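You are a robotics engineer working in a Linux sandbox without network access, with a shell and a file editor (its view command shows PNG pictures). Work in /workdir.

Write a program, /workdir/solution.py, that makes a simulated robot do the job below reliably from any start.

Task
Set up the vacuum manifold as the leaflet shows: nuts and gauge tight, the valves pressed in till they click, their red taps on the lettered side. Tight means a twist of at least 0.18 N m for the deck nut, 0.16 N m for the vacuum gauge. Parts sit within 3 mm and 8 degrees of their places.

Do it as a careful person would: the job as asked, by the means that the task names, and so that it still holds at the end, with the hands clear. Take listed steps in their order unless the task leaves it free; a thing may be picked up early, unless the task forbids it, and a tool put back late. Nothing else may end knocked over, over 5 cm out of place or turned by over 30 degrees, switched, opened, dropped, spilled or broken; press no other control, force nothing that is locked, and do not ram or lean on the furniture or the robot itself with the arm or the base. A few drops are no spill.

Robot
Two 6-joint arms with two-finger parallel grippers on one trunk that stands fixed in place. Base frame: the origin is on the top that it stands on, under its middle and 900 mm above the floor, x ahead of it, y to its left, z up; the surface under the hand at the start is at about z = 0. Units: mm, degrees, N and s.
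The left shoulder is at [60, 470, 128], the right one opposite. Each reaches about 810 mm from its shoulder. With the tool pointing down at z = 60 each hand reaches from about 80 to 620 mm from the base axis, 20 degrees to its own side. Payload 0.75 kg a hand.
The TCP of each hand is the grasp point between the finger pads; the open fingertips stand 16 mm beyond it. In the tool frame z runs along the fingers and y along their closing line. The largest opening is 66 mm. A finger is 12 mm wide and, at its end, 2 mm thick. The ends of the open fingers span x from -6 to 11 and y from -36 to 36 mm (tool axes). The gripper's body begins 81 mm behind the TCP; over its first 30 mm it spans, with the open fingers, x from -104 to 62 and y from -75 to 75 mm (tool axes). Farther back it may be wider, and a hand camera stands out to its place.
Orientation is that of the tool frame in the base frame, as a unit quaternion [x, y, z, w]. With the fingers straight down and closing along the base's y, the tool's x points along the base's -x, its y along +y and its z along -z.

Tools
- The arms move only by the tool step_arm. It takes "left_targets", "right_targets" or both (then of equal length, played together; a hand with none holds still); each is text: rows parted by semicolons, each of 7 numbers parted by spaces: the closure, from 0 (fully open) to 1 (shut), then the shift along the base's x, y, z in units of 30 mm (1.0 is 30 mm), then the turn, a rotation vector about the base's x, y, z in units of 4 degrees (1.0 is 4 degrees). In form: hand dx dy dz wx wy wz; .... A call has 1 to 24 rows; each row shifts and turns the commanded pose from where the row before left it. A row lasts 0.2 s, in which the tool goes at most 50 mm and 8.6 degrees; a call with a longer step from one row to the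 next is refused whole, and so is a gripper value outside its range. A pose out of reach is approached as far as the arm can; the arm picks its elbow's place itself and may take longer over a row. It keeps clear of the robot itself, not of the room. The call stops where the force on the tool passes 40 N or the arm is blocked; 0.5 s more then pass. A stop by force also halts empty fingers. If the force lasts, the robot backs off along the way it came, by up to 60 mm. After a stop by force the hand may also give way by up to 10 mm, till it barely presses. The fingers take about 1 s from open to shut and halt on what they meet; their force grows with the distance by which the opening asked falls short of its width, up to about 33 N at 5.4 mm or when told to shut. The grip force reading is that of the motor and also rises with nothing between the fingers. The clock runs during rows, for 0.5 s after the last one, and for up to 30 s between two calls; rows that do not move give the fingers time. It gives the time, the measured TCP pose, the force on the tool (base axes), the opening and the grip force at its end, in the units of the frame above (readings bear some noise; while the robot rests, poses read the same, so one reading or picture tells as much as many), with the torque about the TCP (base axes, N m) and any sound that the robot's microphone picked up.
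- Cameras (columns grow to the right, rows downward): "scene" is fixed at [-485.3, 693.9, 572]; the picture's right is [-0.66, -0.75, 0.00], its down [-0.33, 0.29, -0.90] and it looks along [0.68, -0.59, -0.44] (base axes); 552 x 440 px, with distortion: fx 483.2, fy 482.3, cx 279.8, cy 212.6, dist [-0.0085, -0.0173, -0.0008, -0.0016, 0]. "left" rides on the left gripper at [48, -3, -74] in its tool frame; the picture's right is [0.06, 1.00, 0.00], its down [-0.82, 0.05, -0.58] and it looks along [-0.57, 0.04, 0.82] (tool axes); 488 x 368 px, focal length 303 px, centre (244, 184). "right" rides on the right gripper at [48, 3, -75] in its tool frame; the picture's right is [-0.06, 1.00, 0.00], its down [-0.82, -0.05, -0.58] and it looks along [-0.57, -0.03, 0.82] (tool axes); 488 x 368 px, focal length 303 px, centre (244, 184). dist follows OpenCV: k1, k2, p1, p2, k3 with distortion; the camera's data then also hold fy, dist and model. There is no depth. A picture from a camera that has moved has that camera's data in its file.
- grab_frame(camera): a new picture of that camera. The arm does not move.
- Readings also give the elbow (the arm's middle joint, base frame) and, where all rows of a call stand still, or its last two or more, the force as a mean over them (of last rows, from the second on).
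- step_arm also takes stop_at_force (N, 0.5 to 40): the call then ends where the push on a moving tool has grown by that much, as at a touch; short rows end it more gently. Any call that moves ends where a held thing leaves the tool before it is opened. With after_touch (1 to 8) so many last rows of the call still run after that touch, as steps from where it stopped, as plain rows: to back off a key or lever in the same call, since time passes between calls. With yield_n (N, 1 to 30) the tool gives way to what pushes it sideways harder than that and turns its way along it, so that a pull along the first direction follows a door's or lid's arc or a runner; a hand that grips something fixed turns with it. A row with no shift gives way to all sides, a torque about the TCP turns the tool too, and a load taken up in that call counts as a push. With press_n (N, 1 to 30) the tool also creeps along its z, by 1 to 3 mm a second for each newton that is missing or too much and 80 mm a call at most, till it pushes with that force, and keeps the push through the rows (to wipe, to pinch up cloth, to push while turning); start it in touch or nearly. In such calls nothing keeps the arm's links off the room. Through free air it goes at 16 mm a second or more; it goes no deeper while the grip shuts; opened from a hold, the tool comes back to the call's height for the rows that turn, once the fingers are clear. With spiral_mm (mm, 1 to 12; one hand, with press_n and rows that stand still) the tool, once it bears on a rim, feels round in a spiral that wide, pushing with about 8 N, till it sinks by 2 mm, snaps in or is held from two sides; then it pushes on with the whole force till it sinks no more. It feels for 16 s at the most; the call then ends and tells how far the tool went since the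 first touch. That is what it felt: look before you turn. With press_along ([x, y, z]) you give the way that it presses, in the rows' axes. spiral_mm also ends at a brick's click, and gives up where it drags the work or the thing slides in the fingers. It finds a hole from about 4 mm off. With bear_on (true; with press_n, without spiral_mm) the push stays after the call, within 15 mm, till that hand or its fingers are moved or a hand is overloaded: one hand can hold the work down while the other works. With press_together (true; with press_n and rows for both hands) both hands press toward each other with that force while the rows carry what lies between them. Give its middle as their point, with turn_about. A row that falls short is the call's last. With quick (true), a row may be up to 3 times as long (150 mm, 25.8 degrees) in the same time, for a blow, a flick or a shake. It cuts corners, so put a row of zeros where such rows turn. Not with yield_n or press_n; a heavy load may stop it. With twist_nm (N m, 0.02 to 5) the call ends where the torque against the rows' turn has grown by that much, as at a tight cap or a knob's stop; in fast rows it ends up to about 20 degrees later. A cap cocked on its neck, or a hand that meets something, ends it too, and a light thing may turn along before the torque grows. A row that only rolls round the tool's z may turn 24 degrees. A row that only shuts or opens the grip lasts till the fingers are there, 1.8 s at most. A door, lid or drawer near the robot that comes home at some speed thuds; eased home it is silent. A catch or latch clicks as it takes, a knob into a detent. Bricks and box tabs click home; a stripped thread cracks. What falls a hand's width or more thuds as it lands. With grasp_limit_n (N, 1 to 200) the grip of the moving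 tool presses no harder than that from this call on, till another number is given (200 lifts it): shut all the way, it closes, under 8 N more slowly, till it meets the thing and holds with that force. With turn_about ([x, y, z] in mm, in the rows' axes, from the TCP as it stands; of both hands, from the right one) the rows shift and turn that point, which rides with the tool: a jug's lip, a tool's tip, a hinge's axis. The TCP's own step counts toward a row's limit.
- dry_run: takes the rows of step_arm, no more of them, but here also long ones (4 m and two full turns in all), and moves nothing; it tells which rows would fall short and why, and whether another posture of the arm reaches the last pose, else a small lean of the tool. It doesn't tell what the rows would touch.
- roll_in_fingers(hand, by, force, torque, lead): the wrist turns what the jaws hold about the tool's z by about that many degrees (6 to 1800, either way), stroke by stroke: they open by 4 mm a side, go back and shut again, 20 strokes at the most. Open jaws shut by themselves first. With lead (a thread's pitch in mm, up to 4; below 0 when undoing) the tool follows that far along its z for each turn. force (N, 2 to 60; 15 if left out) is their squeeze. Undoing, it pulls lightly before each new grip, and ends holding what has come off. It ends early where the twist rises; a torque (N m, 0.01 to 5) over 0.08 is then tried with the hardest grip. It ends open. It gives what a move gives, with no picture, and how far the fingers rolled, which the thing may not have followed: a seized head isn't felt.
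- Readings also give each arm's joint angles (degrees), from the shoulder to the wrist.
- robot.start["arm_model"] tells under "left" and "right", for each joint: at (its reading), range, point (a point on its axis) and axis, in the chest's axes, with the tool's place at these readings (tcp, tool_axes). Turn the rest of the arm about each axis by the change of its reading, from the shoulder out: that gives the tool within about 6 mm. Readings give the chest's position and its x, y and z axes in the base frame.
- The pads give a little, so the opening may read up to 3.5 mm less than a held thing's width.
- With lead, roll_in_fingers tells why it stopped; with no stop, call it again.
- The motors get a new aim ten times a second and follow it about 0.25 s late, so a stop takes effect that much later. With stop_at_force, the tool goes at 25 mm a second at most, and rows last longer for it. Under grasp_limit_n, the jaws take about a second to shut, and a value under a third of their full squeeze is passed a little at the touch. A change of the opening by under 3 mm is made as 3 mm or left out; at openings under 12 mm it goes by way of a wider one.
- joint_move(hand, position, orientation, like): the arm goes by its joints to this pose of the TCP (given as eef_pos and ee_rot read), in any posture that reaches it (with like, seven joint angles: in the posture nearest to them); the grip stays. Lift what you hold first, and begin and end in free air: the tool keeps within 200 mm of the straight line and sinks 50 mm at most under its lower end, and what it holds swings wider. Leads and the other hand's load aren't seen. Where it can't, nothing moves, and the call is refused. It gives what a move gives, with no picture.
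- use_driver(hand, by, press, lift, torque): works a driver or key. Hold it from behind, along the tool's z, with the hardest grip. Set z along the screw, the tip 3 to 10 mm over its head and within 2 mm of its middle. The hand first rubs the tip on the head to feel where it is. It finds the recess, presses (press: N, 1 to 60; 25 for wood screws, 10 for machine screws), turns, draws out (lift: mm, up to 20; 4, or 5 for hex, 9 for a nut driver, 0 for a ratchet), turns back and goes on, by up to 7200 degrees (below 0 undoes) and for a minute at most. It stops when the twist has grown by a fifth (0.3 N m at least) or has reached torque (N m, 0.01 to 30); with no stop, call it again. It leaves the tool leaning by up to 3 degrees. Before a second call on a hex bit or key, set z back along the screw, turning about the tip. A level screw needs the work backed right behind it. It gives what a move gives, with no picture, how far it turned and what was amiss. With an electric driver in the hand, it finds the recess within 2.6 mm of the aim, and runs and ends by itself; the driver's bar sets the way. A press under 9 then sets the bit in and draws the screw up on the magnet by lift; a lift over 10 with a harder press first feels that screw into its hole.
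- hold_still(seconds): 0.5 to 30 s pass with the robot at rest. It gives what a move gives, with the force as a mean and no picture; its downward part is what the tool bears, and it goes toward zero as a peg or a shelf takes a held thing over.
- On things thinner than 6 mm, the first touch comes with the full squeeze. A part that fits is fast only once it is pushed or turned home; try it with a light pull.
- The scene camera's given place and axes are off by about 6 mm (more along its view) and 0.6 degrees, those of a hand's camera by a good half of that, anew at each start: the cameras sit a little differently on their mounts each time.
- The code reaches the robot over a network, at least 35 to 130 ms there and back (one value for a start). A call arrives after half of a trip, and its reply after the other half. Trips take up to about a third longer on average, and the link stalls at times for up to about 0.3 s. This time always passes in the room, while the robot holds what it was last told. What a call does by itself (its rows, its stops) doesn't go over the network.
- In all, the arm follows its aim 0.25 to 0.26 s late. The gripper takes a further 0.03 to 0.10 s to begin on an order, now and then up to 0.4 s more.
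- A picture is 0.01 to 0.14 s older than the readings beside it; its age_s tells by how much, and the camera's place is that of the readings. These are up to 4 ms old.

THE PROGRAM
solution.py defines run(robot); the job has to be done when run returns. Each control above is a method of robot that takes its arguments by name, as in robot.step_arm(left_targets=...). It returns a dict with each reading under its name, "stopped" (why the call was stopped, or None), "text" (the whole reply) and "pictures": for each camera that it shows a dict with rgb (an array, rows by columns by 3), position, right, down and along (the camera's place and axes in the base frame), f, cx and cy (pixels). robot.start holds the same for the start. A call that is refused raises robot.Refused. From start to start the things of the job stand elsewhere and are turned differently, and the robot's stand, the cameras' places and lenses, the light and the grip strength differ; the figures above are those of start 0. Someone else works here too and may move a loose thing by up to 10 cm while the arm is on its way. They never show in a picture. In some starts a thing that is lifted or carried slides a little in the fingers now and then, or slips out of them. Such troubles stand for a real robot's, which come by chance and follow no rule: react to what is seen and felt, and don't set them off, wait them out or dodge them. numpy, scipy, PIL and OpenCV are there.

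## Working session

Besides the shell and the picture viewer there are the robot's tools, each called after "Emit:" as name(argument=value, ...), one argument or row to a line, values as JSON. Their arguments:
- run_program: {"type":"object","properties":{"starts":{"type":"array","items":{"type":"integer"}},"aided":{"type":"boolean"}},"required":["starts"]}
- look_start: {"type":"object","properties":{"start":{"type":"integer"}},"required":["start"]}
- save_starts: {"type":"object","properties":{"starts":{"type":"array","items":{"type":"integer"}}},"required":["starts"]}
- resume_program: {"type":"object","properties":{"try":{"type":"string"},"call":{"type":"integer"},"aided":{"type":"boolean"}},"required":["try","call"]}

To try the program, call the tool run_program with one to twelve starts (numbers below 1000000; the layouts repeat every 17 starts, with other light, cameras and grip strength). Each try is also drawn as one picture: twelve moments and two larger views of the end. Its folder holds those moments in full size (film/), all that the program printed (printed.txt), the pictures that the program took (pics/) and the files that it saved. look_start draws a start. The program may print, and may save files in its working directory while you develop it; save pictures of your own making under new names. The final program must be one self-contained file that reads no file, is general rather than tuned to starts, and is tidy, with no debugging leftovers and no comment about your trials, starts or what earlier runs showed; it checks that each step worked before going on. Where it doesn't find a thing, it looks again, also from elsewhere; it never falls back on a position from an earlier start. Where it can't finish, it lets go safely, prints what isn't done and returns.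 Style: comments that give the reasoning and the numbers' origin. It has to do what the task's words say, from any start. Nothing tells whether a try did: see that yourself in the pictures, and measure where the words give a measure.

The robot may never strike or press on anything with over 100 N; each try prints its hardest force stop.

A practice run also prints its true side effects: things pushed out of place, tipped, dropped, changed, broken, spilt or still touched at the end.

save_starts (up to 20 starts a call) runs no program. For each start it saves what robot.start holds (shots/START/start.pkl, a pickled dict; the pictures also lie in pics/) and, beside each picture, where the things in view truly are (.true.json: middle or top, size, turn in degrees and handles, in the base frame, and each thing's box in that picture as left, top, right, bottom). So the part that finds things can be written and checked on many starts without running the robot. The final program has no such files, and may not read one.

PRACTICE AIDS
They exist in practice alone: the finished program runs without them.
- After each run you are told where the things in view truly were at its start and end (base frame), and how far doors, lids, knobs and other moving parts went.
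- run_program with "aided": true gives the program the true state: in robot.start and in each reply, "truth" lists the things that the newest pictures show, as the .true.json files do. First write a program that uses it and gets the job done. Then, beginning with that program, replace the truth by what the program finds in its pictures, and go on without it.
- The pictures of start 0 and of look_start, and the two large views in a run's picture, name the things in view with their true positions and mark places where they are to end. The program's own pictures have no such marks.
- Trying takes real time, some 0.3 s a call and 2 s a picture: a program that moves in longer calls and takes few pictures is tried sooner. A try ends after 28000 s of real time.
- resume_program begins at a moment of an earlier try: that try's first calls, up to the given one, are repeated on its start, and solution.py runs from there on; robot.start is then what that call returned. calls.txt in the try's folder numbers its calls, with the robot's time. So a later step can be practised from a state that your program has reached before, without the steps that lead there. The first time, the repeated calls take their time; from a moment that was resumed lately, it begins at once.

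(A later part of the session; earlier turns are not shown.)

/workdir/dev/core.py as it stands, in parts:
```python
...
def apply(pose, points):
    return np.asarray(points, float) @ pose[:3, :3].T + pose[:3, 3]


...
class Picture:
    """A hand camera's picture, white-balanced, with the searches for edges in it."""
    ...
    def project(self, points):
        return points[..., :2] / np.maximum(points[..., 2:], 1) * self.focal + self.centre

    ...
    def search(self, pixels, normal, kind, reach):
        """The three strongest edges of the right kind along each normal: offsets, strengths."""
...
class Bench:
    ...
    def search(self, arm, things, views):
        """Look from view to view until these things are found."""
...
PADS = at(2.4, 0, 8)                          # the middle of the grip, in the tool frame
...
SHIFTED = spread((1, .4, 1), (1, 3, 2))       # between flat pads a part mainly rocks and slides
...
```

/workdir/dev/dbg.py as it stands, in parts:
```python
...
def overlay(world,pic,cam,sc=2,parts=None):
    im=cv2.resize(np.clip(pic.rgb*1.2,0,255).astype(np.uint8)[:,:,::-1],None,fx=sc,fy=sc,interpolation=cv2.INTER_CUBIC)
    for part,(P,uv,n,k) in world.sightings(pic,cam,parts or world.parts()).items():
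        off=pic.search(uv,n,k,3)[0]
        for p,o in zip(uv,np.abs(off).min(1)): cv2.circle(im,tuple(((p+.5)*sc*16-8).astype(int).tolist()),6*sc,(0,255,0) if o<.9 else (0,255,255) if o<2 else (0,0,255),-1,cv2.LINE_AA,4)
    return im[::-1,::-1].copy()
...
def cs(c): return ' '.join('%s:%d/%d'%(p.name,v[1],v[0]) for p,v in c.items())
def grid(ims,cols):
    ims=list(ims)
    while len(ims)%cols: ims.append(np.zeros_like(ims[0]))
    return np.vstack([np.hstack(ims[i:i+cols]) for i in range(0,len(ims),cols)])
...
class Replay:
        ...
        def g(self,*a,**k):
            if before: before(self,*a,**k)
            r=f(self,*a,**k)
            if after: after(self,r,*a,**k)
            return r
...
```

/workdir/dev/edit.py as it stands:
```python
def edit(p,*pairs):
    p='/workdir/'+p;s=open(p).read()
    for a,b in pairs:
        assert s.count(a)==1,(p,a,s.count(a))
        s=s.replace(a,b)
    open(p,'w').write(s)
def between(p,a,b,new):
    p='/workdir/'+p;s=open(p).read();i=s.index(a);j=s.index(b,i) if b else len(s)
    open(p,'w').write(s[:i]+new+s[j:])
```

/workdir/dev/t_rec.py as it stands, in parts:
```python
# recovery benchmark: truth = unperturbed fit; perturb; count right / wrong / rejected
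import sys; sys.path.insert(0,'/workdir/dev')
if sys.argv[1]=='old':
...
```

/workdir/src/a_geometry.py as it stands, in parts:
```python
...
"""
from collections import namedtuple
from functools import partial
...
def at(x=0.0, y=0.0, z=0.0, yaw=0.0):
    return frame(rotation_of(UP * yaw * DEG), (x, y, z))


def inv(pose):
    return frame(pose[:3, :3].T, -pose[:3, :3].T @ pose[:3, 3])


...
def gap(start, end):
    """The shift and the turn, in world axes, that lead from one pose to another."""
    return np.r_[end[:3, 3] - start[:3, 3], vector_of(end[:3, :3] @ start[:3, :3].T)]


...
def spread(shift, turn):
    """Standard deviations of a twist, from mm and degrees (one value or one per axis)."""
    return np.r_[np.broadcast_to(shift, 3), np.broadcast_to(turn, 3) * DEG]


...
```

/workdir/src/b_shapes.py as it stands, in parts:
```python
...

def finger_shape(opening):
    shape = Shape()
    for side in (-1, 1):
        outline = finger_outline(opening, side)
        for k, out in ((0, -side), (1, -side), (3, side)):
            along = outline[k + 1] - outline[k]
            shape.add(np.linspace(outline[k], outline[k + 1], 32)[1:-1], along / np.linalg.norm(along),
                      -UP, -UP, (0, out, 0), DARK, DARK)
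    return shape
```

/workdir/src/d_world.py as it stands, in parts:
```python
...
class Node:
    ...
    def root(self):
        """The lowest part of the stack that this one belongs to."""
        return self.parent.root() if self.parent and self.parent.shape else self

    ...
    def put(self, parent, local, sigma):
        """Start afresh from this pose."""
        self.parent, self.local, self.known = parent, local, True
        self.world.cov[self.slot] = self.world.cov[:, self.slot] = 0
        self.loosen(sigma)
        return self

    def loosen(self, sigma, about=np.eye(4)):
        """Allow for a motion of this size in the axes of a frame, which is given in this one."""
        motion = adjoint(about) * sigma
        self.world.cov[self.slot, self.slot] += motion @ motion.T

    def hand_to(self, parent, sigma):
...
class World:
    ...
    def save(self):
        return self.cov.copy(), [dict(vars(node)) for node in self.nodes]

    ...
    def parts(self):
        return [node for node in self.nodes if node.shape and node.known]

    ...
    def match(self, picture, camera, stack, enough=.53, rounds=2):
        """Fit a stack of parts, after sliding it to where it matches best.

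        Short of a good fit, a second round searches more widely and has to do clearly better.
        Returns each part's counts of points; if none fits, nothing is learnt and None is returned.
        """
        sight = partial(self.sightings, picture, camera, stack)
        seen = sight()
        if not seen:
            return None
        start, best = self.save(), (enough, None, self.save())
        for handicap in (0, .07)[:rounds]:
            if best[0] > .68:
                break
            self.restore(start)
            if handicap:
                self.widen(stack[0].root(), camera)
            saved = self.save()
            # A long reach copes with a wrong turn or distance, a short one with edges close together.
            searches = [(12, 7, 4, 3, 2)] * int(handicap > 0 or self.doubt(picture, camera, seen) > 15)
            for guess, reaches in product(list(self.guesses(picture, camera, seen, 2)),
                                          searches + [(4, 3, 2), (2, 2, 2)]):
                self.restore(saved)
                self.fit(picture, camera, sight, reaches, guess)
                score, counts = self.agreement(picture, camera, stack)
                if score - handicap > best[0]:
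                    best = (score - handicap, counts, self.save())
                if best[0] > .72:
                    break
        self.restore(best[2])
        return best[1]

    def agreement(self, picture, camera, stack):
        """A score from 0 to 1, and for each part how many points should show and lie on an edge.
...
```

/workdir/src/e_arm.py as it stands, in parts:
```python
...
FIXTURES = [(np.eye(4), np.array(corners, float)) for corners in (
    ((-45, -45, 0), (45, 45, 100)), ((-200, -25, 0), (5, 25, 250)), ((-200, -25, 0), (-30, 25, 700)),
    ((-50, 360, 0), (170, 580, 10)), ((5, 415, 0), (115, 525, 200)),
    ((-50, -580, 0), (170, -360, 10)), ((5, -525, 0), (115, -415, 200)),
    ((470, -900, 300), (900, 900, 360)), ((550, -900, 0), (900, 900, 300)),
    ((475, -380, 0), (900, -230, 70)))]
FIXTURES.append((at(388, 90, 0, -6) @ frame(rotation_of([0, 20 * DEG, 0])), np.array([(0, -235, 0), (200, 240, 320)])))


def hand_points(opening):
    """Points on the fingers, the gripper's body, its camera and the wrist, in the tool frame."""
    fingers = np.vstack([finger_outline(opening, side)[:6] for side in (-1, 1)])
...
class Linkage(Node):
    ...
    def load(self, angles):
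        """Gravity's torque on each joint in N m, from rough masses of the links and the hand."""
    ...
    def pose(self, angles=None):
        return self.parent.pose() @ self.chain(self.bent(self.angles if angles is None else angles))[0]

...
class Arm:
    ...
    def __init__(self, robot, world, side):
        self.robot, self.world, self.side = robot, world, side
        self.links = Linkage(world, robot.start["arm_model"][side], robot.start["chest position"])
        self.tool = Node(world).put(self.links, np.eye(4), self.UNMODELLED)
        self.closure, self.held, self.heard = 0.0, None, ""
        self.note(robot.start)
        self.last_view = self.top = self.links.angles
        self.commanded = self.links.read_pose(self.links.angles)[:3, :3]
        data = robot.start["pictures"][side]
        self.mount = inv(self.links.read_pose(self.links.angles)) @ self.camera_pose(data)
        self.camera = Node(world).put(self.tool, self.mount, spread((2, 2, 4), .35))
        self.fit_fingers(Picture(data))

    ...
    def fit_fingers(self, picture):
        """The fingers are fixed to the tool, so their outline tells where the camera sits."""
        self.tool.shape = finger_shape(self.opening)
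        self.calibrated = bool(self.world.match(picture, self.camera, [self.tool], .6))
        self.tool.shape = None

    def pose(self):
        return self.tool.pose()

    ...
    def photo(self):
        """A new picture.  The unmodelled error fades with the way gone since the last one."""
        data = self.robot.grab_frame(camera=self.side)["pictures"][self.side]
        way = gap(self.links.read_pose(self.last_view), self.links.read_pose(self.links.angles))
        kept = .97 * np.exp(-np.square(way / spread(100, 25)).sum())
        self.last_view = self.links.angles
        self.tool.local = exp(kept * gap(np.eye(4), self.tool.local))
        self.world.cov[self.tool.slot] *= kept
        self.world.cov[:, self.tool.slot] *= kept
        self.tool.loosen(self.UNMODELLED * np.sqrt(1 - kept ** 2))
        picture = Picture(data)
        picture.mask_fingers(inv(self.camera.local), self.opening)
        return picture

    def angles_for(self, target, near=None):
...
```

```bash
cd /workdir; grep -l "slipped\|held thing" runs/*/log.txt runs/*/printed.txt 2>/dev/null | head -30; for f in $(grep -l "slipped" runs/*/log.txt); do echo $f; grep -B4 -m2 "slipped" $f | cut -c1-220; done; cat dev/slides.py; ls runs/037_start34 | grep -v "^o0" | head -40
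```

```text
runs/031_start0/log.txt
runs/035_start3/log.txt
runs/036_start18/log.txt
runs/036_start24/log.txt
runs/036_start25/log.txt
runs/036_start27/log.txt
runs/036_start28/log.txt
runs/036_start29/log.txt
runs/036_start31/log.txt
runs/037_start35/log.txt
runs/037_start42/log.txt
runs/036_start18/log.txt
67 t163 l hold waste trough:164/203 in tool [19.57  0.39 53.65] tilt 20.3 w 11.1
68 t163 l look trough:162/202
72 t171 r look base:788/867 deck:250/261
72 t171 r find manifold base (239.4 141.4 0.0 yaw -79.2 tilt 0.1)
waste trough: the waste trough slipped out of the fingers
runs/036_start24/log.txt
70 t128 l approach miss [ 0.53 -0.42  0.96 -0.33 -0.14  0.  ]
71 t130 l stop_a=12 tips [ 169.41 -114.56   30.89] F [0.1 4.1 2. ] Tz -0.01 j6 12 w 36.0  
73 t132 l PICKED waste trough w 11.2 heading -90 lean 20
75 t133 l hold waste trough:170/220 in tool [11.98  0.59 45.01] tilt 19.5 w 11.2
waste trough: the waste trough slipped out of the fingers
runs/036_start25/log.txt
71 t160 l hold waste trough:142/202 in tool [14.14  0.92 49.97] tilt 16.1 w 11.1
72 t160 l look trough:143/203
76 t168 r look base:716/818 deck:272/303
76 t168 r find manifold base (259.2 116.6 0.0 yaw -105.5 tilt 0.1)
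waste trough: the waste trough slipped out of the fingers
runs/036_start27/log.txt
140 t362 l hold waste trough:196/265 in tool [17.09 -0.37 53.8 ] tilt 19.4 w 11.0
141 t362 l look trough:198/265
145 t371 r look base:703/881 deck:208/214 vrack:45/48
145 t371 r find manifold base (236.3 89.9 0.0 yaw -83.6 tilt 0.0)
waste trough: the waste trough slipped out of the fingers
runs/036_start28/log.txt
105 t243 l hold waste trough:149/177 in tool [17.84 -0.13 49.65] tilt 17.3 w 10.8
106 t243 l look trough:148/177
110 t252 r look base:786/891 deck:286/324 vrack:24/27
110 t252 r find manifold base (273.4 81.4 0.0 yaw -85.4 tilt 0.1)
waste trough: the waste trough slipped out of the fingers
runs/036_start29/log.txt
282 t653 r look base:780/899 deck:302/313 vrack:42/48 v1:7/10
282 t653 r find manifold base (219.3 96.2 0.0 yaw -68.5 tilt 0.1)
285 t665 l hold waste trough:159/200 in tool [14.72 -0.66 53.8 ] tilt 16.0 w 11.0
286 t665 l look trough:157/201
waste trough: the waste trough slipped out of the fingers
runs/036_start31/log.txt
177 t354 l approach miss [-0.75  0.4   2.68 -0.43 -0.2  -0.38]
182 t359 l approach miss [ 1.31 -0.91  1.69 -0.19 -0.17  0.13]
187 t364 l approach miss [ 1.24 -0.93  1.28 -0.29 -0.33 -0.01]
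192 t370 l approach miss [ 1.11 -0.04  1.39 -0.11 -0.28 -0.17]
waste trough: the waste trough slipped out of the fingers
runs/037_start35/log.txt
1009 t1521 r stop_a=12 tips [173.56 -79.42   5.78] F [0.3 2.  3.4] Tz -0.04 j6 77 w 62.4  stops so far: 1, the hardest at 41 N
1011 t1523 r PICKED funnel rack w 44.4 heading 0 lean 0
1011 t1523 r set down at (265.8 -193.9 0.0 yaw 1.7 tilt 0.0)
1013 t1524 r hold funnel rack:117/130 in tool [ 4.54  0.13 22.11] tilt 0.3 w 44.4
tidying up: the funnel rack slipped out of the fingers
runs/037_start42/log.txt
434 t577 l hold waste trough:140/278 in tool [15.89  6.38 54.27] tilt 23.6 w 10.8
436 t578 l hold waste trough:190/280 in tool [15.95  6.61 53.69] tilt 24.3 w 10.8
441 t585 l approach miss [ 0.58 -0.27  2.5  -0.59 -0.24 -0.  ]
442 t587 l stop_a=6 tips [265.33 159.2  103.85] F [ 0.3  1.8 -0.4] Tz -0.09 j6 -55 w 10.8 row 4: F  
waste trough: the waste trough slipped out of the fingers
import sys,re,glob,numpy as np
for d in sorted(glob.glob('/workdir/runs/'+sys.argv[1]+'*')):
    last=None;out=[]
    for l in open(d+'/log.txt'):
        if 'PICKED' in l: last=None
        m=re.match(r'(\d+) t\d+ . hold (.*?):.* in tool \[(.*)\] tilt ([\d.]+)',l)
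        if m:
            v=np.array([float(x) for x in m[3].split()]+[float(m[4])])
            if last is not None and (np.abs(v-last)/[1.2,1.2,1.2,2]).max()>1: out.append('%s %s %s'%(m[1],m[2],(v-last).round(1)))
            last=v
    print(d[-10:],out)
calls.txt
column1.pkl
column2.pkl
column3.pkl
column4.pkl
core_used.py
deck.pkl
film
film.png
funnel1.pkl
funnel2.pkl
funnel3.pkl
funnel4.pkl
gauge.pkl
log.pkl
log.txt
nut1.pkl
nut2.pkl
pics
printed.txt
solution.py
survey.pkl
tidyingup.pkl
valve1.pkl
valve2.pkl
valve3.pkl
valve4.pkl
wastetrough.pkl
```

```bash
cd /workdir; python dev/slides.py 037 | cut -c1-400; python dev/slides.py 036 | cut -c1-400; cat runs/037_start34/log.txt | cut -c1-200 | head -120
```

```text
37_start34 []
37_start35 ['457 gauge [-0.1  0.1  5.1  0. ]']
37_start36 ['62 deck [-0.   0.   2.3 -0.1]']
37_start37 []
37_start38 ['84 waste trough [ 3.  -0.8  0.1  1.1]', '131 waste trough [ 4.3  1.1 -0.4  5.3]']
37_start39 []
37_start40 []
37_start41 []
37_start42 ['240 waste trough [ 1.6  0.3  1.7 -0.1]', '269 waste trough [ 3.1 -0.8  0.6  2.2]', '309 waste trough [-1.1  0.5  1.4 -0.8]', '389 waste trough [ 1.4  1.4 -0.2  1.5]', '434 waste trough [0.2 1.3 1.  0.4]']
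37_start43 []
37_start44 []
37_start45 []
36_start18 ['27 waste trough [ 4.1 -0.1  0.3  3.5]', '35 waste trough [-1.8  0.2  2.  -3.8]']
36_start20 ['65 waste trough [1.8 0.3 0.8 1.3]', '196 waste trough [ 0.2 -0.5  6.5 -2.3]', '348 waste trough [-2.   0.1  2.5 -3.2]']
36_start23 []
36_start24 ['54 waste trough [3.2 0.6 1.2 1.8]']
36_start25 ['71 waste trough [-1.6 -0.2  2.1 -4.3]']
36_start26 []
36_start27 ['84 waste trough [ 1.2 -0.4  0.8 -0.4]', '92 waste trough [-0.6  0.1  1.5 -2.6]']
36_start28 ['97 waste trough [ 1.4  0.1  1.2 -1.1]']
36_start29 ['189 waste trough [-0.8 -0.3  1.7 -3.4]', '197 waste trough [ 1.2 -0.2  1.8 -1.3]']
36_start31 ['90 waste trough [-1.5  0.1  1.2 -3.7]', '106 waste trough [-1.2 -0.2  1.5 -2.4]', '138 waste trough [-1.1 -0.   0.8 -2.8]', '169 waste trough [-1.6  0.1  0.6 -1.9]']
36_start32 []
36_start33 []
===== survey
2 t4 l look 
2 t4 l find manifold base (270.6 160.9 -0.0 yaw -104.4 tilt 0.0)
2 t4 l find deck NO
2 t4 l find valve rack NO
4 t17 l look base:384/417
4 t17 l find deck (288.8 382.0 0.1 yaw -1.8 tilt 0.0)
4 t17 l find valve rack (276.2 499.9 0.1 yaw -7.3 tilt 0.0)
7 t28 r look 
7 t28 r find waste trough (267.4 -91.7 0.0 yaw 25.0 tilt 0.0)
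7 t28 r find funnel rack NO
7 t28 r find gauge NO
7 t28 r find nut 1 NO
7 t28 r find nut 2 NO
9 t36 r look base:404/523 trough:360/393 deck:107/161
9 t36 r find funnel rack (223.1 -206.1 -0.0 yaw -1.6 tilt 0.0)
9 t36 r find gauge NO
9 t36 r find nut 1 (99.7 -241.6 -0.0 yaw -0.9 tilt 0.0)
9 t36 r find nut 2 NO
11 t47 r look frack:97/101 f1:48/82 f2:51/77 f3:48/73 f4:38/75 base:292/359 trough:304/342
11 t47 r find gauge (346.6 -307.1 -0.0 yaw -0.0 tilt 0.0)
11 t47 r find nut 2 (229.8 -321.7 -0.0 yaw -0.0 tilt 0.0)
== state survey call 12
===== waste trough
14 t56 l look base:231/252
17 t61 l look trough:399/465 frack:74/78 f4:72/103 gauge:78/111
19 t63 l look trough:302/349 frack:53/54 f4:79/116 gauge:74/106
24 t70 l approach miss [-0.01  0.83 -2.66  0.07 -0.15  0.06]
25 t71 l stop_a=12 tips [262.88 -92.89  27.53] F [-1.6  7.5  2.3] Tz 0.03 j6 -11 w 36.1  
27 t72 l PICKED waste trough w 11.0 heading -62 lean 20
29 t74 l hold waste trough:168/203 in tool [11.38  0.02 42.38] tilt 19.9 w 11.0
31 t78 l hold waste trough:168/203 in tool [11.47  0.47 42.1 ] tilt 20.1 w 11.0
33 t80 l hold waste trough:169/201 in tool [11.59  0.54 41.91] tilt 20.2 w 11.0
38 t87 l approach miss [-0.13  0.35  0.63  0.07 -0.15 -0.16]
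39 t88 l stop_a=6 tips [288.9  185.46  86.91] F [ 0.5  1.9 -0.9] Tz -0.08 j6 -56 w 11.2 row 5: F  
40 t90 l stop_a=6 tips [289.34 185.9   86.78] F [-1.9  3.  -1.5] Tz -0.1 j6 -56 w 11.2 row 4: F  
40 t90 l lower -> height 45.4 miss [ 2.22 -1.52]
43 t93 l hold waste trough:165/203 in tool [11.29  1.31 41.87] tilt 20.0 w 11.2
45 t94 l hold waste trough:168/201 in tool [11.4   1.41 41.69] tilt 20.0 w 11.2
50 t101 l approach miss [ 0.11 -0.39  0.46 -0.35 -0.07  0.04]
51 t106 l stop_a=6 tips [286.93 187.89  41.19] F [ 0.   0.6 -1.9] Tz -0.02 j6 -58 w 11.2 row 22: F  
51 t106 l lower -> height 0.1 miss [ 1.1  -0.17]
54 t108 l look base:258/284
54 t108 l SEATED waste trough:324/385 [-0.25 -0.56  0.21  0.16  0.15 -0.54] base (278.5 158.2 -0.0 yaw -103.8 tilt 0.0)
== state wastetrough call 54
===== deck
58 t119 l look deck:341/341 vrack:48/49 v3:120/140 v4:49/61 base:100/146 trough:4/7
60 t121 l look deck:385/389 base:46/49 vrack:29/29
65 t127 l approach miss [-0.32 -0.52 -0.03 -0.04 -0.01  0.07]
66 t129 l stop_a=12 tips [293.26 378.2    3.23] F [ 0.9 -1.   4.8] Tz 0.05 j6 159 w 65.8  
68 t131 l PICKED deck w 57.4 heading 179 lean 0
70 t133 l hold deck:363/376 in tool [ 2.6  -0.05 20.53] tilt 0.3 w 57.4
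72 t138 l hold deck:359/375 in tool [ 2.65 -0.03 20.49] tilt 0.1 w 57.4
73 t138 l look deck:359/375 base:169/207 trough:89/91
75 t140 l hold deck:362/374 in tool [ 2.55  0.03 20.66] tilt 0.1 w 57.4
80 t146 l approach miss [ 0.3  -0.39 -0.69 -0.24  0.02 -0.17]
81 t150 l stop_a=6 tips [282.63 184.99  63.41] F [-2.5  2.2 -3.6] Tz -0.03 j6 52 w 57.4 row 13: F  
81 t150 l lower -> height -0.2 miss [-0.34  0.42]
84 t152 l look base:265/296
84 t152 l SEATED deck:361/370 [ 0.24 -0.71 -0.13 -0.27  0.09 -0.08] base (276.2 158.6 -0.1 yaw -103.9 tilt 0.1)
== state deck call 84
===== nut 1
88 t162 r look frack:73/85 f1:108/138 f2:96/126 f3:45/66 n1:89/106 n2:42/74 base:51/58
90 t164 r look frack:74/84 f1:138/176 f2:75/98 n1:105/133
95 t170 r approach miss [-0.17 -0.9  -0.45 -0.16  0.01  0.33]
96 t171 r stop_a=12 tips [ 101.46 -240.06    4.21] F [-0.4  0.6  4.1] Tz 0.01 j6 38 w 46.0  
98 t173 r PICKED nut 1 w 24.6 heading 44 lean 0
98 t173 r set down at (170.0 -30.0 0.0 yaw 25.4 tilt 0.0)
100 t175 r hold nut 1:89/96 in tool [ 2.57 -0.19 21.78] tilt 1.6 w 24.6
102 t179 r hold nut 1:86/94 in tool [ 2.31 -0.18 22.17] tilt 1.9 w 24.6
103 t181 r stop_a=6 tips [172.38 -22.97   5.17] F [0.5 2.3 2.6] Tz 0.02 j6 9 w 24.6  
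103 t181 r lower -> height 0.0 miss [1.68 4.77]
106 t184 r look base:121/182 n1:101/130
110 t194 l look frack:109/112 f1:33/36 f2:25/34 f3:26/27 base:88/140 n1:111/117
112 t196 l look n1:113/136 frack:73/74
117 t202 l approach miss [-0.83  2.26 -3.19  0.48  0.06  0.05]
118 t203 l stop_a=12 tips [172.22 -29.88   4.07] F [ 0.6 -3.8  4.2] Tz -0.03 j6 17 w 46.0  
120 t205 l PICKED nut 1 w 24.6 heading -95 lean 0
122 t207 l hold nut 1:76/100 in tool [ 3.71  0.04 23.45] tilt 0.8 w 24.6
124 t211 l hold nut 1:72/99 in tool [ 3.59  0.05 23.77] tilt 0.7 w 24.6
125 t211 l look base:117/132 deck:346/353 n1:72/99 vrack:40/41
127 t213 l hold nut 1:53/100 in tool [ 3.79  0.13 23.61] tilt 0.4 w 24.6
132 t220 l approach miss [-0.26  0.6  -0.17  0.19 -0.16  0.2 ]
133 t222 l stop_a=6 tips [314.87 290.21  83.29] F [ 0.5 -1.5 -2.9] Tz 0.0 j6 -22 w 24.4 row 6: F  
133 t222 l lower -> height -0.6 miss [ 0.36 -0.65]
139 t228 l look base:64/78 deck:175/180 n1:81/134 vrack:80/85 v1:55/81 v2:62/81 c1:55/69 c2:67/75
144 t235 l approach miss [-0.41 -0.19  0.04 -0.11 -0.26 -0.16]
147 t241 l twist_=0.12 tips [305.55 293.57  77.9 ] F [-5.1  1.9  0.9] Tz 0.09 j6 160 w 24.6  
150 t246 l look base:80/85 deck:142/164 n1:82/146 vrack:74/85 v1:47/64 v2:79/92 c1:23/23 c2:67/77
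155 t252 l approach miss [-0.78  0.03  0.2  -0.12 -0.22 -0.16]
158 t259 l twist_=0.12 tips [302.58 295.02  78.18] F [-5.8  2.   1.4] Tz 0.05 j6 160 w 25.1  
161 t263 l look base:76/82 deck:141/162 n1:82/145 vrack:73/82 v1:55/76 v2:75/97 c1:27/27 c2:68/80
166 t270 l approach miss [-0.11 -0.19  0.25 -0.2  -0.34 -0.17]
169 t276 l twist_=0.12 tips [301.11 296.27  78.04] F [-4.9  1.4 -0.1] Tz 0.09 j6 159 w 24.6  
172 t280 l look base:79/86 deck:154/163 n1:83/146 vrack:77/85 v1:62/79 v2:78/94 c1:26/26 c2:61/71
177 t287 l approach miss [ 0.03  0.22 -0.5   0.03  0.18  0.17]
180 t293 l twist_=0.12 tips [300.11 296.97  76.92] F [-1.7 -0.6  0. ] Tz 0.04 j6 159 w 25.1  
183 t297 l look base:75/81 deck:153/160 n1:86/147 vrack:80/88 v1:55/86 v2:84/99 c1:28/28 c2:45/57
188 t304 l approach miss [ 0.16  0.24  0.   -0.32 -0.38  0.08]
192 t318 l twist_=0.12 tips [296.68 298.42  78.5 ] F [-6.7  2.4  1.9] Tz 0.04 j6 159 w 24.6  
195 t323 l look base:81/86 deck:157/164 n1:79/146 vrack:76/84 v1:58/86 v2:79/99 c1:27/27 c2:41/51
200 t330 l approach miss [-0.65  0.36 -1.41  0.16  0.04 -0.19]
204 t342 l twist_=0.12 tips [293.3  299.41  76.81] F [-6.   2.2 -0.1] Tz 0.06 j6 160 w 24.9  
207 t347 l look vrack:73/82 v1:57/89 v2:84/101 c1:29/29 c2:34/39
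207 t347 l find manifold base NO
211 t360 l look base:299/401 deck:507/519 n1:83/107 frack:44/45 f3:9/9 f4:7/7
211 t360 l find manifold base (271.0 165.2 0.0 yaw -100.5 tilt 0.0)
nut 1: the base has moved
211 t360 l BACKOFF insist:1550 > fasten:1502 > screw:1443 > regrip:1434
216 t371 l look vrack:81/85 v1:58/81 v2:65/83 c1:63/71 c2:42/48 base:69/80 deck:103/186 n1:94/137
221 t378 l approach miss [-0.2  -0.13 -0.32 -0.18 -0.38  0.17]
227 t385 l approach miss [-0.29  0.01 -0.47  0.    0.09 -0.1 ]
231 t400 l twist_=0.12 tips [292.12 300.61  77.86] F [ 1.8 -1.6  1.6] Tz -0.24 j6 108 w 24.4 row 16: the torque grew by the amount asked 
234 t404 l look vrack:109/113 v3:80/95 v4:70/91 c3:52/64 c4:55/69 base:30/31 deck:34/73 n1:94/144
239 t410 l approach miss [-0.41 -0.51  0.05  0.03 -0.24 -0.21]
242 t414 l twist_=0.25 tips [291.89 300.85  77.93] F [ 1.6 -1.7  0.4] Tz -0.16 j6 -91 w 24.4 row 5: the torque grew by the amount asked 
245 t417 l look vrack:87/91 v3:26/27 v4:78/92 c3:14/18 c4:56/67 base:70/72 deck:87/88
245 t417 l SEATED nut 1:88/123 [ 0.26 -0.66  0.42  0.63  0.08 -0.24] base (269.6 167.9 -0.1 yaw -99.7 tilt 0.1)
== state nut1 call 245
===== nut 2
```

```bash
cd /workdir; cat runs/03[3-7]*/log.txt | grep -o "PICKED [a-z ]*" | sed 's/ w $//; s/ *$//' | sort | uniq -c; grep -H "slipped" runs/03[1-7]*/log.txt | grep -v TROUBLE | sed 's/log.txt//' | cut -c1-120 | uniq -c;  grep -H "held thing" runs/03[1-7]*/log.txt | cut -c1-260; python dev/slides.py 035 | cut -c1-400; python dev/slides.py 034 | cut -c1-400
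```

```text
     56 PICKED column
     16 PICKED deck
     49 PICKED funnel
     23 PICKED funnel rack
     16 PICKED gauge
     64 PICKED nut
     60 PICKED valve
     44 PICKED waste trough
      1 runs/036_start18/:waste trough: the waste trough slipped out of the fingers
      1 runs/036_start24/:waste trough: the waste trough slipped out of the fingers
      1 runs/036_start25/:waste trough: the waste trough slipped out of the fingers
      1 runs/036_start27/:waste trough: the waste trough slipped out of the fingers
      1 runs/036_start28/:waste trough: the waste trough slipped out of the fingers
      1 runs/036_start29/:waste trough: the waste trough slipped out of the fingers
      1 runs/036_start31/:waste trough: the waste trough slipped out of the fingers
      1 runs/037_start35/:tidying up: the funnel rack slipped out of the fingers
      1 runs/037_start42/:waste trough: the waste trough slipped out of the fingers
runs/031_start0/log.txt:TROUBLE the left arm: stopped in row 3 (left hand): the held thing left the tool; the commanded pose is now the measured one
runs/035_start3/log.txt:318 t551 l twist_=0.12 tips [204.46  43.13  79.12] F [-0.8  2.9 -1.7] Tz 0.04 j6 140 w 24.6 row 20: the held thing left the tool 
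035_start1 []
035_start2 []
035_start3 []
035_start4 []
035_start5 []
035_start6 []
034_start0 []
```

```bash
cd /workdir; grep -n "===== valve" -A28 runs/037_start36/log.txt | cut -c1-210 | tail -75
```

```text
214-473 t786 l SEATED valve 1:133/148 [ 0.22 -0.09  0.15  0.4  -0.42 -0.63] base (247.1 145.4 -0.1 yaw -97.4 tilt 0.1)
215-== state valve1 call 473
216:===== valve 2
217-476 t792 l look vrack:128/144 v2:96/113 v3:85/104 v4:71/103 c1:106/117 c2:95/104 c4:21/25 base:38/39
218-478 t794 l look vrack:113/122 v2:126/151 v3:114/140 v4:105/125 c1:38/39 c2:125/135 c4:33/36
219-483 t800 l approach miss [ 0.22 -0.25  0.11 -0.01 -0.27 -0.15]
220-484 t801 l stop_a=12 tips [272.3  481.93  32.  ] F [1.5 0.4 5.3] Tz 0.02 j6 16 w 31.5  
221-486 t803 l PICKED valve 2 w 12.5 heading -11 lean 0
222-488 t805 l hold valve 2:91/112 in tool [ 2.38 -0.39 40.69] tilt 0.8 w 12.5
223-490 t810 l hold valve 2:88/113 in tool [ 2.5  -0.24 40.7 ] tilt 0.9 w 12.5
224-491 t810 l look base:170/177 deck:454/500 n1:29/54 n2:89/140 v1:134/157 v2:92/113
225-493 t811 l hold valve 2:90/112 in tool [ 2.21 -0.21 40.86] tilt 0.7 w 12.5
226-498 t818 l approach miss [-0.81  0.79 -0.47 -0.01  0.07  0.23]
227-503 t824 l approach miss [ 0.66 -0.3   1.71 -0.44 -0.19 -0.16]
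228-504 t826 l stop_a=6 tips [250.37 155.51  92.83] F [-1.8  2.8 -3.5] Tz 0.07 j6 -50 w 12.5 row 6: F  
229-505 t827 l stop_a=6 tips [250.08 156.07  92.94] F [-2.9  5.1 -4.5] Tz -0.02 j6 -50 w 12.5 row 4: F  
230-505 t827 l lower -> height 7.0 miss [-0.36  0.74]
231-506 t830 l press_=15 tips [250.32 155.17  86.63] F [ 0.5  0.5 18.6] Tz -0.05 j6 -50 w 12.5  
232-507 t831 l press_=1 tips [250.18 155.17  86.63] F [-0.9  2.8 -0.3] Tz 0.03 j6 -50 w 12.5  
233-510 t834 l look base:242/256 deck:454/482 n1:16/40 n2:84/131 v1:137/160
234-510 t834 l SEATED valve 2:139/151 [ 0.08 -0.03  1.67  1.3  -0.33  0.03] base (247.5 145.3 -0.1 yaw -97.4 tilt 0.0)
235-517 t843 l approach miss [-0.77  0.29 -0.59  0.04 -0.22  0.28]
236-518 t846 l press_=30 tips [250.15 153.8  103.1 ] F [-1.   3.1 33.3] Tz -0.04 j6 -51 w 6.0  heard: snap
237-519 t847 l press_=1 tips [248.78 156.48 102.7 ] F [-1.5  4.5  2.9] Tz 0.0 j6 -51 w 5.2  
238-522 t850 l look base:233/247 deck:444/471 n1:20/43 n2:77/128 v1:143/162
239-522 t850 l SEATED valve 2:134/151 [ 0.11  0.04  0.05  1.79 -0.95 -0.28] base (247.3 145.5 -0.1 yaw -97.4 tilt 0.1)
240-== state valve2 call 522
241:===== valve 3
242-525 t855 l look vrack:104/123 v3:99/115 v4:84/109 c2:108/118 c3:100/106
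243-527 t857 l look vrack:94/101 v3:126/154 v4:100/137 c2:41/42 c3:124/135
244-532 t863 l approach miss [ 0.36 -0.77  0.87  0.19 -0.22 -0.  ]
245-533 t864 l stop_a=12 tips [316.82 472.19  31.29] F [ 1.8 -0.4  3.8] Tz -0.03 j6 14 w 32.2  
246-535 t866 l PICKED valve 3 w 12.5 heading -12 lean 1
247-537 t868 l hold valve 3:96/114 in tool [ 3.26 -0.14 40.46] tilt 0.9 w 12.5
248-539 t872 l hold valve 3:83/114 in tool [ 3.34 -0.09 40.64] tilt 1.2 w 12.5
249-540 t872 l look base:117/122 deck:375/441 n1:90/128 v1:148/161 v2:121/153 v3:81/114
250-542 t874 l hold valve 3:87/113 in tool [ 3.16 -0.03 40.72] tilt 1.0 w 12.5
251-547 t881 l approach miss [ 0.4  -0.18  0.44 -0.48 -0.03  0.19]
252-548 t883 l stop_a=6 tips [256.28 194.82  90.49] F [-0.6  1.5 -7.4] Tz -0.03 j6 -46 w 12.5 row 6: F  
253-549 t884 l stop_a=6 tips [256.07 194.95  90.49] F [ 0.4  1.1 -2.7] Tz -0.01 j6 -46 w 12.5 row 5: F  
254-549 t884 l lower -> height 4.7 miss [-0.63  0.03]
255-550 t887 l press_=15 tips [256.81 194.49  85.08] F [-0.1 -1.8 19.8] Tz -0.01 j6 -46 w 12.5  heard: snap
256-551 t889 l press_=1 tips [256.56 194.71  85.19] F [ 0.  -0.4  0.3] Tz 0.0 j6 -46 w 12.5  
257-554 t892 l look base:225/233 deck:391/425 n1:88/131 v1:140/163 v2:109/154
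258-554 t892 l SEATED valve 3:126/151 [ 0.18 -0.18  0.34  1.06 -0.6  -0.78] base (247.4 145.6 -0.1 yaw -97.4 tilt 0.1)
259-== state valve3 call 554
260:===== valve 4
261-557 t897 l look vrack:113/116 v4:95/118 c3:100/113 c4:95/101
262-559 t898 l look vrack:85/88 v4:118/155 c3:51/53 c4:125/136
263-564 t905 l approach miss [ 0.03  0.28  0.82 -0.1  -0.21  0.12]
264-565 t906 l stop_a=12 tips [360.48 463.36  32.07] F [2.1 0.9 4.7] Tz 0.01 j6 13 w 31.5  
265-567 t908 l PICKED valve 4 w 12.5 heading -12 lean 0
266-569 t910 l hold valve 4:104/114 in tool [ 2.88 -0.35 41.16] tilt 0.9 w 12.5
267-571 t914 l hold valve 4:84/115 in tool [ 3.1  -0.4  41.27] tilt 1.4 w 12.5
268-572 t914 l look base:47/49 deck:261/318 n1:91/125 v2:143/160 v3:109/149 v4:85/115
269-574 t916 l hold valve 4:89/115 in tool [ 2.84 -0.37 41.4 ] tilt 1.1 w 12.5
270-579 t922 l approach miss [-0.21  1.11 -0.43  0.21  0.23  0.07]
271-584 t928 l approach miss [-0.4  -0.61  0.07 -0.22 -0.11  0.25]
272-585 t930 l stop_a=6 tips [261.46 234.63  91.87] F [-0.8  1.6 -5.4] Tz 0.01 j6 -41 w 12.5 row 6: F  
273-586 t931 l stop_a=6 tips [261.14 234.86  91.87] F [-0.8  0.7 -4.6] Tz -0.03 j6 -41 w 12.5 row 4: F  
274-586 t931 l lower -> height 5.3 miss [-0.65  0.26]
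275-587 t934 l press_=15 tips [261.3  234.43  86.76] F [ 2.2 -1.3 18.6] Tz -0.02 j6 -41 w 12.5  heard: snap
276-588 t936 l press_=1 tips [260.95 234.73  86.86] F [ 0.  -0.6 -0.2] Tz -0.02 j6 -41 w 12.5  
277-591 t938 l look base:169/181 deck:270/312 n1:97/130 v2:142/159 v3:123/154
278-591 t938 l NOT SEATED valve 4:125/146 [ 0.16 -0.36  0.9   1.71 -0.89  8.91] base (247.1 145.6 -0.2 yaw -97.4 tilt 0.1)
279-598 t947 l approach miss [-0.26  0.2  -1.2   0.13 -0.01  0.35]
280-599 t949 l press_=30 tips [261.3  234.33 103.85] F [-1.   1.9  0.7] Tz 0.03 j6 -50 w 7.2 row 5: F passed its limit at 41 N (the readings are from aft stops so far: 1, the hardest at 41 N
281-600 t950 l press_=1 tips [261.41 234.21 103.84] F [1.  0.6 8.9] Tz -0.04 j6 -50 w 7.2  stops so far: 1, the hardest at 41 N
282-603 t953 l look base:90/93 deck:200/246 n1:93/129 v2:148/172 v3:132/159
283-603 t953 l NOT SEATED valve 4:137/153 [ 0.19 -0.25  0.39 -0.2   0.69  9.91] base (247.2 145.6 -0.2 yaw -97.4 tilt 0.1)
284-610 t962 l approach miss [ 0.18  0.08  0.06 -0.4  -0.17 -0.21]
285-611 t964 l press_=30 tips [261.51 234.16 103.48] F [0.1 1.8 3.7] Tz -0.02 j6 -50 w 6.5 row 5: F passed its limit at 41 N (the readings are from aft stops so far: 2, the hardest at 41 N
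286-612 t965 l press_=1 tips [261.58 234.14 103.39] F [ 0.9 -1.   7.1] Tz 0.01 j6 -50 w 6.0  stops so far: 2, the hardest at 41 N
287-615 t968 l look base:101/104 deck:199/251 n1:92/123 v2:135/166 v3:137/153
288-615 t968 l NOT SEATED valve 4:128/149 [ 0.36 -0.3   0.26 -0.63  0.45  9.41] base (247.4 145.5 -0.1 yaw -97.4 tilt 0.1)
```

```bash
cd /workdir; export OMP_NUM_THREADS=1 OPENBLAS_NUM_THREADS=1; cp -r src src_bak38; cat > /tmp/e.py <<'EOF'
import sys,re; sys.path.insert(0,'/workdir/dev')
from edit import *
s=open('/workdir/src/b_shapes.py').read().replace('\n\n\n\ndef finger_shape','\n\n\ndef finger_shape');open('/workdir/src/b_shapes.py','w').write(s)
edit('src/a_geometry.py',('from collections import namedtuple','from collections import Counter, namedtuple'))
edit('src/d_world.py',
('''        self.loosen(sigma)


class World:''','''        self.loosen(sigma)

    def lose(self):
        """Its place is unknown from now on; the last pose stays as a hint for the search."""
        self.parent, self.local, self.known = None, self.pose(), False


class World:'''),
('if node.shape and node.known]','if node.shape and node.root().known]'),
('''        start, best = self.save(), (enough, None, self.save())
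''','''        start, best = self.save(), (enough, None, self.save())
        foreseen = sum(len(sighting[0]) for sighting in seen.values())
'''),
('''                score, counts = self.agreement(picture, camera, stack)
''','''                score, counts = self.agreement(picture, camera, stack)
                # Slid out of the picture but for a corner, it would fit anywhere.
                score *= min(sum(shown for shown, _ in counts.values()) / (.7 * foreseen), 1)
'''))
edit('src/e_arm.py',
('''    ((-50, 360, 0), (170, 580, 10)), ((5, 415, 0), (115, 525, 200)),
    ((-50, -580, 0), (170, -360, 10)), ((5, -525, 0), (115, -415, 200)),
''','''    ((-50, 360, 0), (170, 580, 10)), ((-50, -580, 0), (170, -360, 10)),
'''),
('''np.array([(0, -235, 0), (200, 240, 320)])))
''','''np.array([(0, -235, 0), (200, 240, 320)])))
# The robot keeps a hand about 90 mm from the axis of a shoulder: an octagon of four boxes.
FIXTURES += [(at(60, y, 0, yaw), np.array([(-88, -36, 0), (88, 36, 200)]))
             for y in (-470, 470) for yaw in (0, 45, 90, 135)]
'''),
('''        self.closure, self.held, self.heard = 0.0, None, ""
''','''        self.closure, self.held, self.source, self.heard = 0.0, None, None, ""
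'''),
('''        picture = Picture(data)
        picture.mask''','''        picture = Picture(data)
        if not self.calibrated:
            self.fit_fingers(picture)
        picture.mask'''),
('[self.tool], .6))','[self.tool], .7))'))
EOF
python /tmp/e.py; python dev/build.py; cd dev; (python t_rec.py new 34,36,37,40,45 3 0 > /tmp/rec.txt 2>&1 &) ; cat > /tmp/t.py <<'EOF'
import sys; sys.path.insert(0,'/workdir/dev')
from t_bench import *
for f in ['037_start36/569h','037_start36/571h','037_start36/574h']+sorted([g[15:-4] for g in glob.glob('/workdir/cases/037_start39/*h.pkl')],key=lambda s:int(s.split('/')[1][:-1]))[-4:]:
    b,arm,pic,p,_=load('/workdir/cases/'+f+'.pkl');L=p.local.copy();p.loosen(SHIFTED,inv(p.local)@PADS)
    r=b.world.match(pic,arm.camera,[p]);print(f,p.name,r and cs(r),'%.2f'%b.world.agreement(pic,arm.camera,[p])[0],gap(L,p.local)/spread(1,1))
EOF
python /tmp/t.py
```

```text
037_start36/569h valve 4 valve 4:103/114 0.93 [ 0.41  0.31  0.11  0.24  0.89 -0.18]
037_start36/571h valve 4 valve 4:85/115 0.77 [ 0.23 -0.04  0.1   0.15  0.42  0.07]
037_start36/574h valve 4 valve 4:87/115 0.78 [-0.27  0.03  0.13 -0.03 -0.27 -0.12]
037_start39/528h valve 1 valve 1:83/112 0.75 [-0.14  0.09  0.02 -0.15 -0.16 -0.07]
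037_start39/555h valve 2 valve 2:75/111 0.71 [ 0.36 -0.53  0.98  0.45  1.34  0.36]
037_start39/557h valve 2 valve 2:86/109 0.76 [-0.3   0.42  0.   -0.42 -0.54 11.81]
037_start39/560h valve 2 None 0.36 [0. 0. 0. 0. 0. 0.]
```

```bash
cd /workdir; export OMP_NUM_THREADS=1 OPENBLAS_NUM_THREADS=1; cat > /tmp/t.py <<'EOF'
import sys; sys.path.insert(0,'/workdir/dev')
from t_bench import *
ims=[]
for f in ['037_start36/569h','037_start36/571h','037_start36/574h','037_start39/555h','037_start39/557h','037_start39/560h']:
    b,arm,pic,p,_=load('/workdir/cases/'+f+'.pkl');L=p.local.copy();p.loosen(SHIFTED,inv(p.local)@PADS)
    r=b.world.match(pic,arm.camera,[p]);im=overlay(b.world,pic,arm.camera,4,[p]);c=pic.project(apply(inv(arm.camera.pose())@p.pose(),(0,0,28)));c=((pic.size-c)*4).astype(int)
    ims.append(im[c[1]-260:c[1]+260,c[0]-200:c[0]+200])
cv2.imwrite('/workdir/dev/m.png',grid(ims,3))
EOF
python /tmp/t.py
```

```text
(no output)
```

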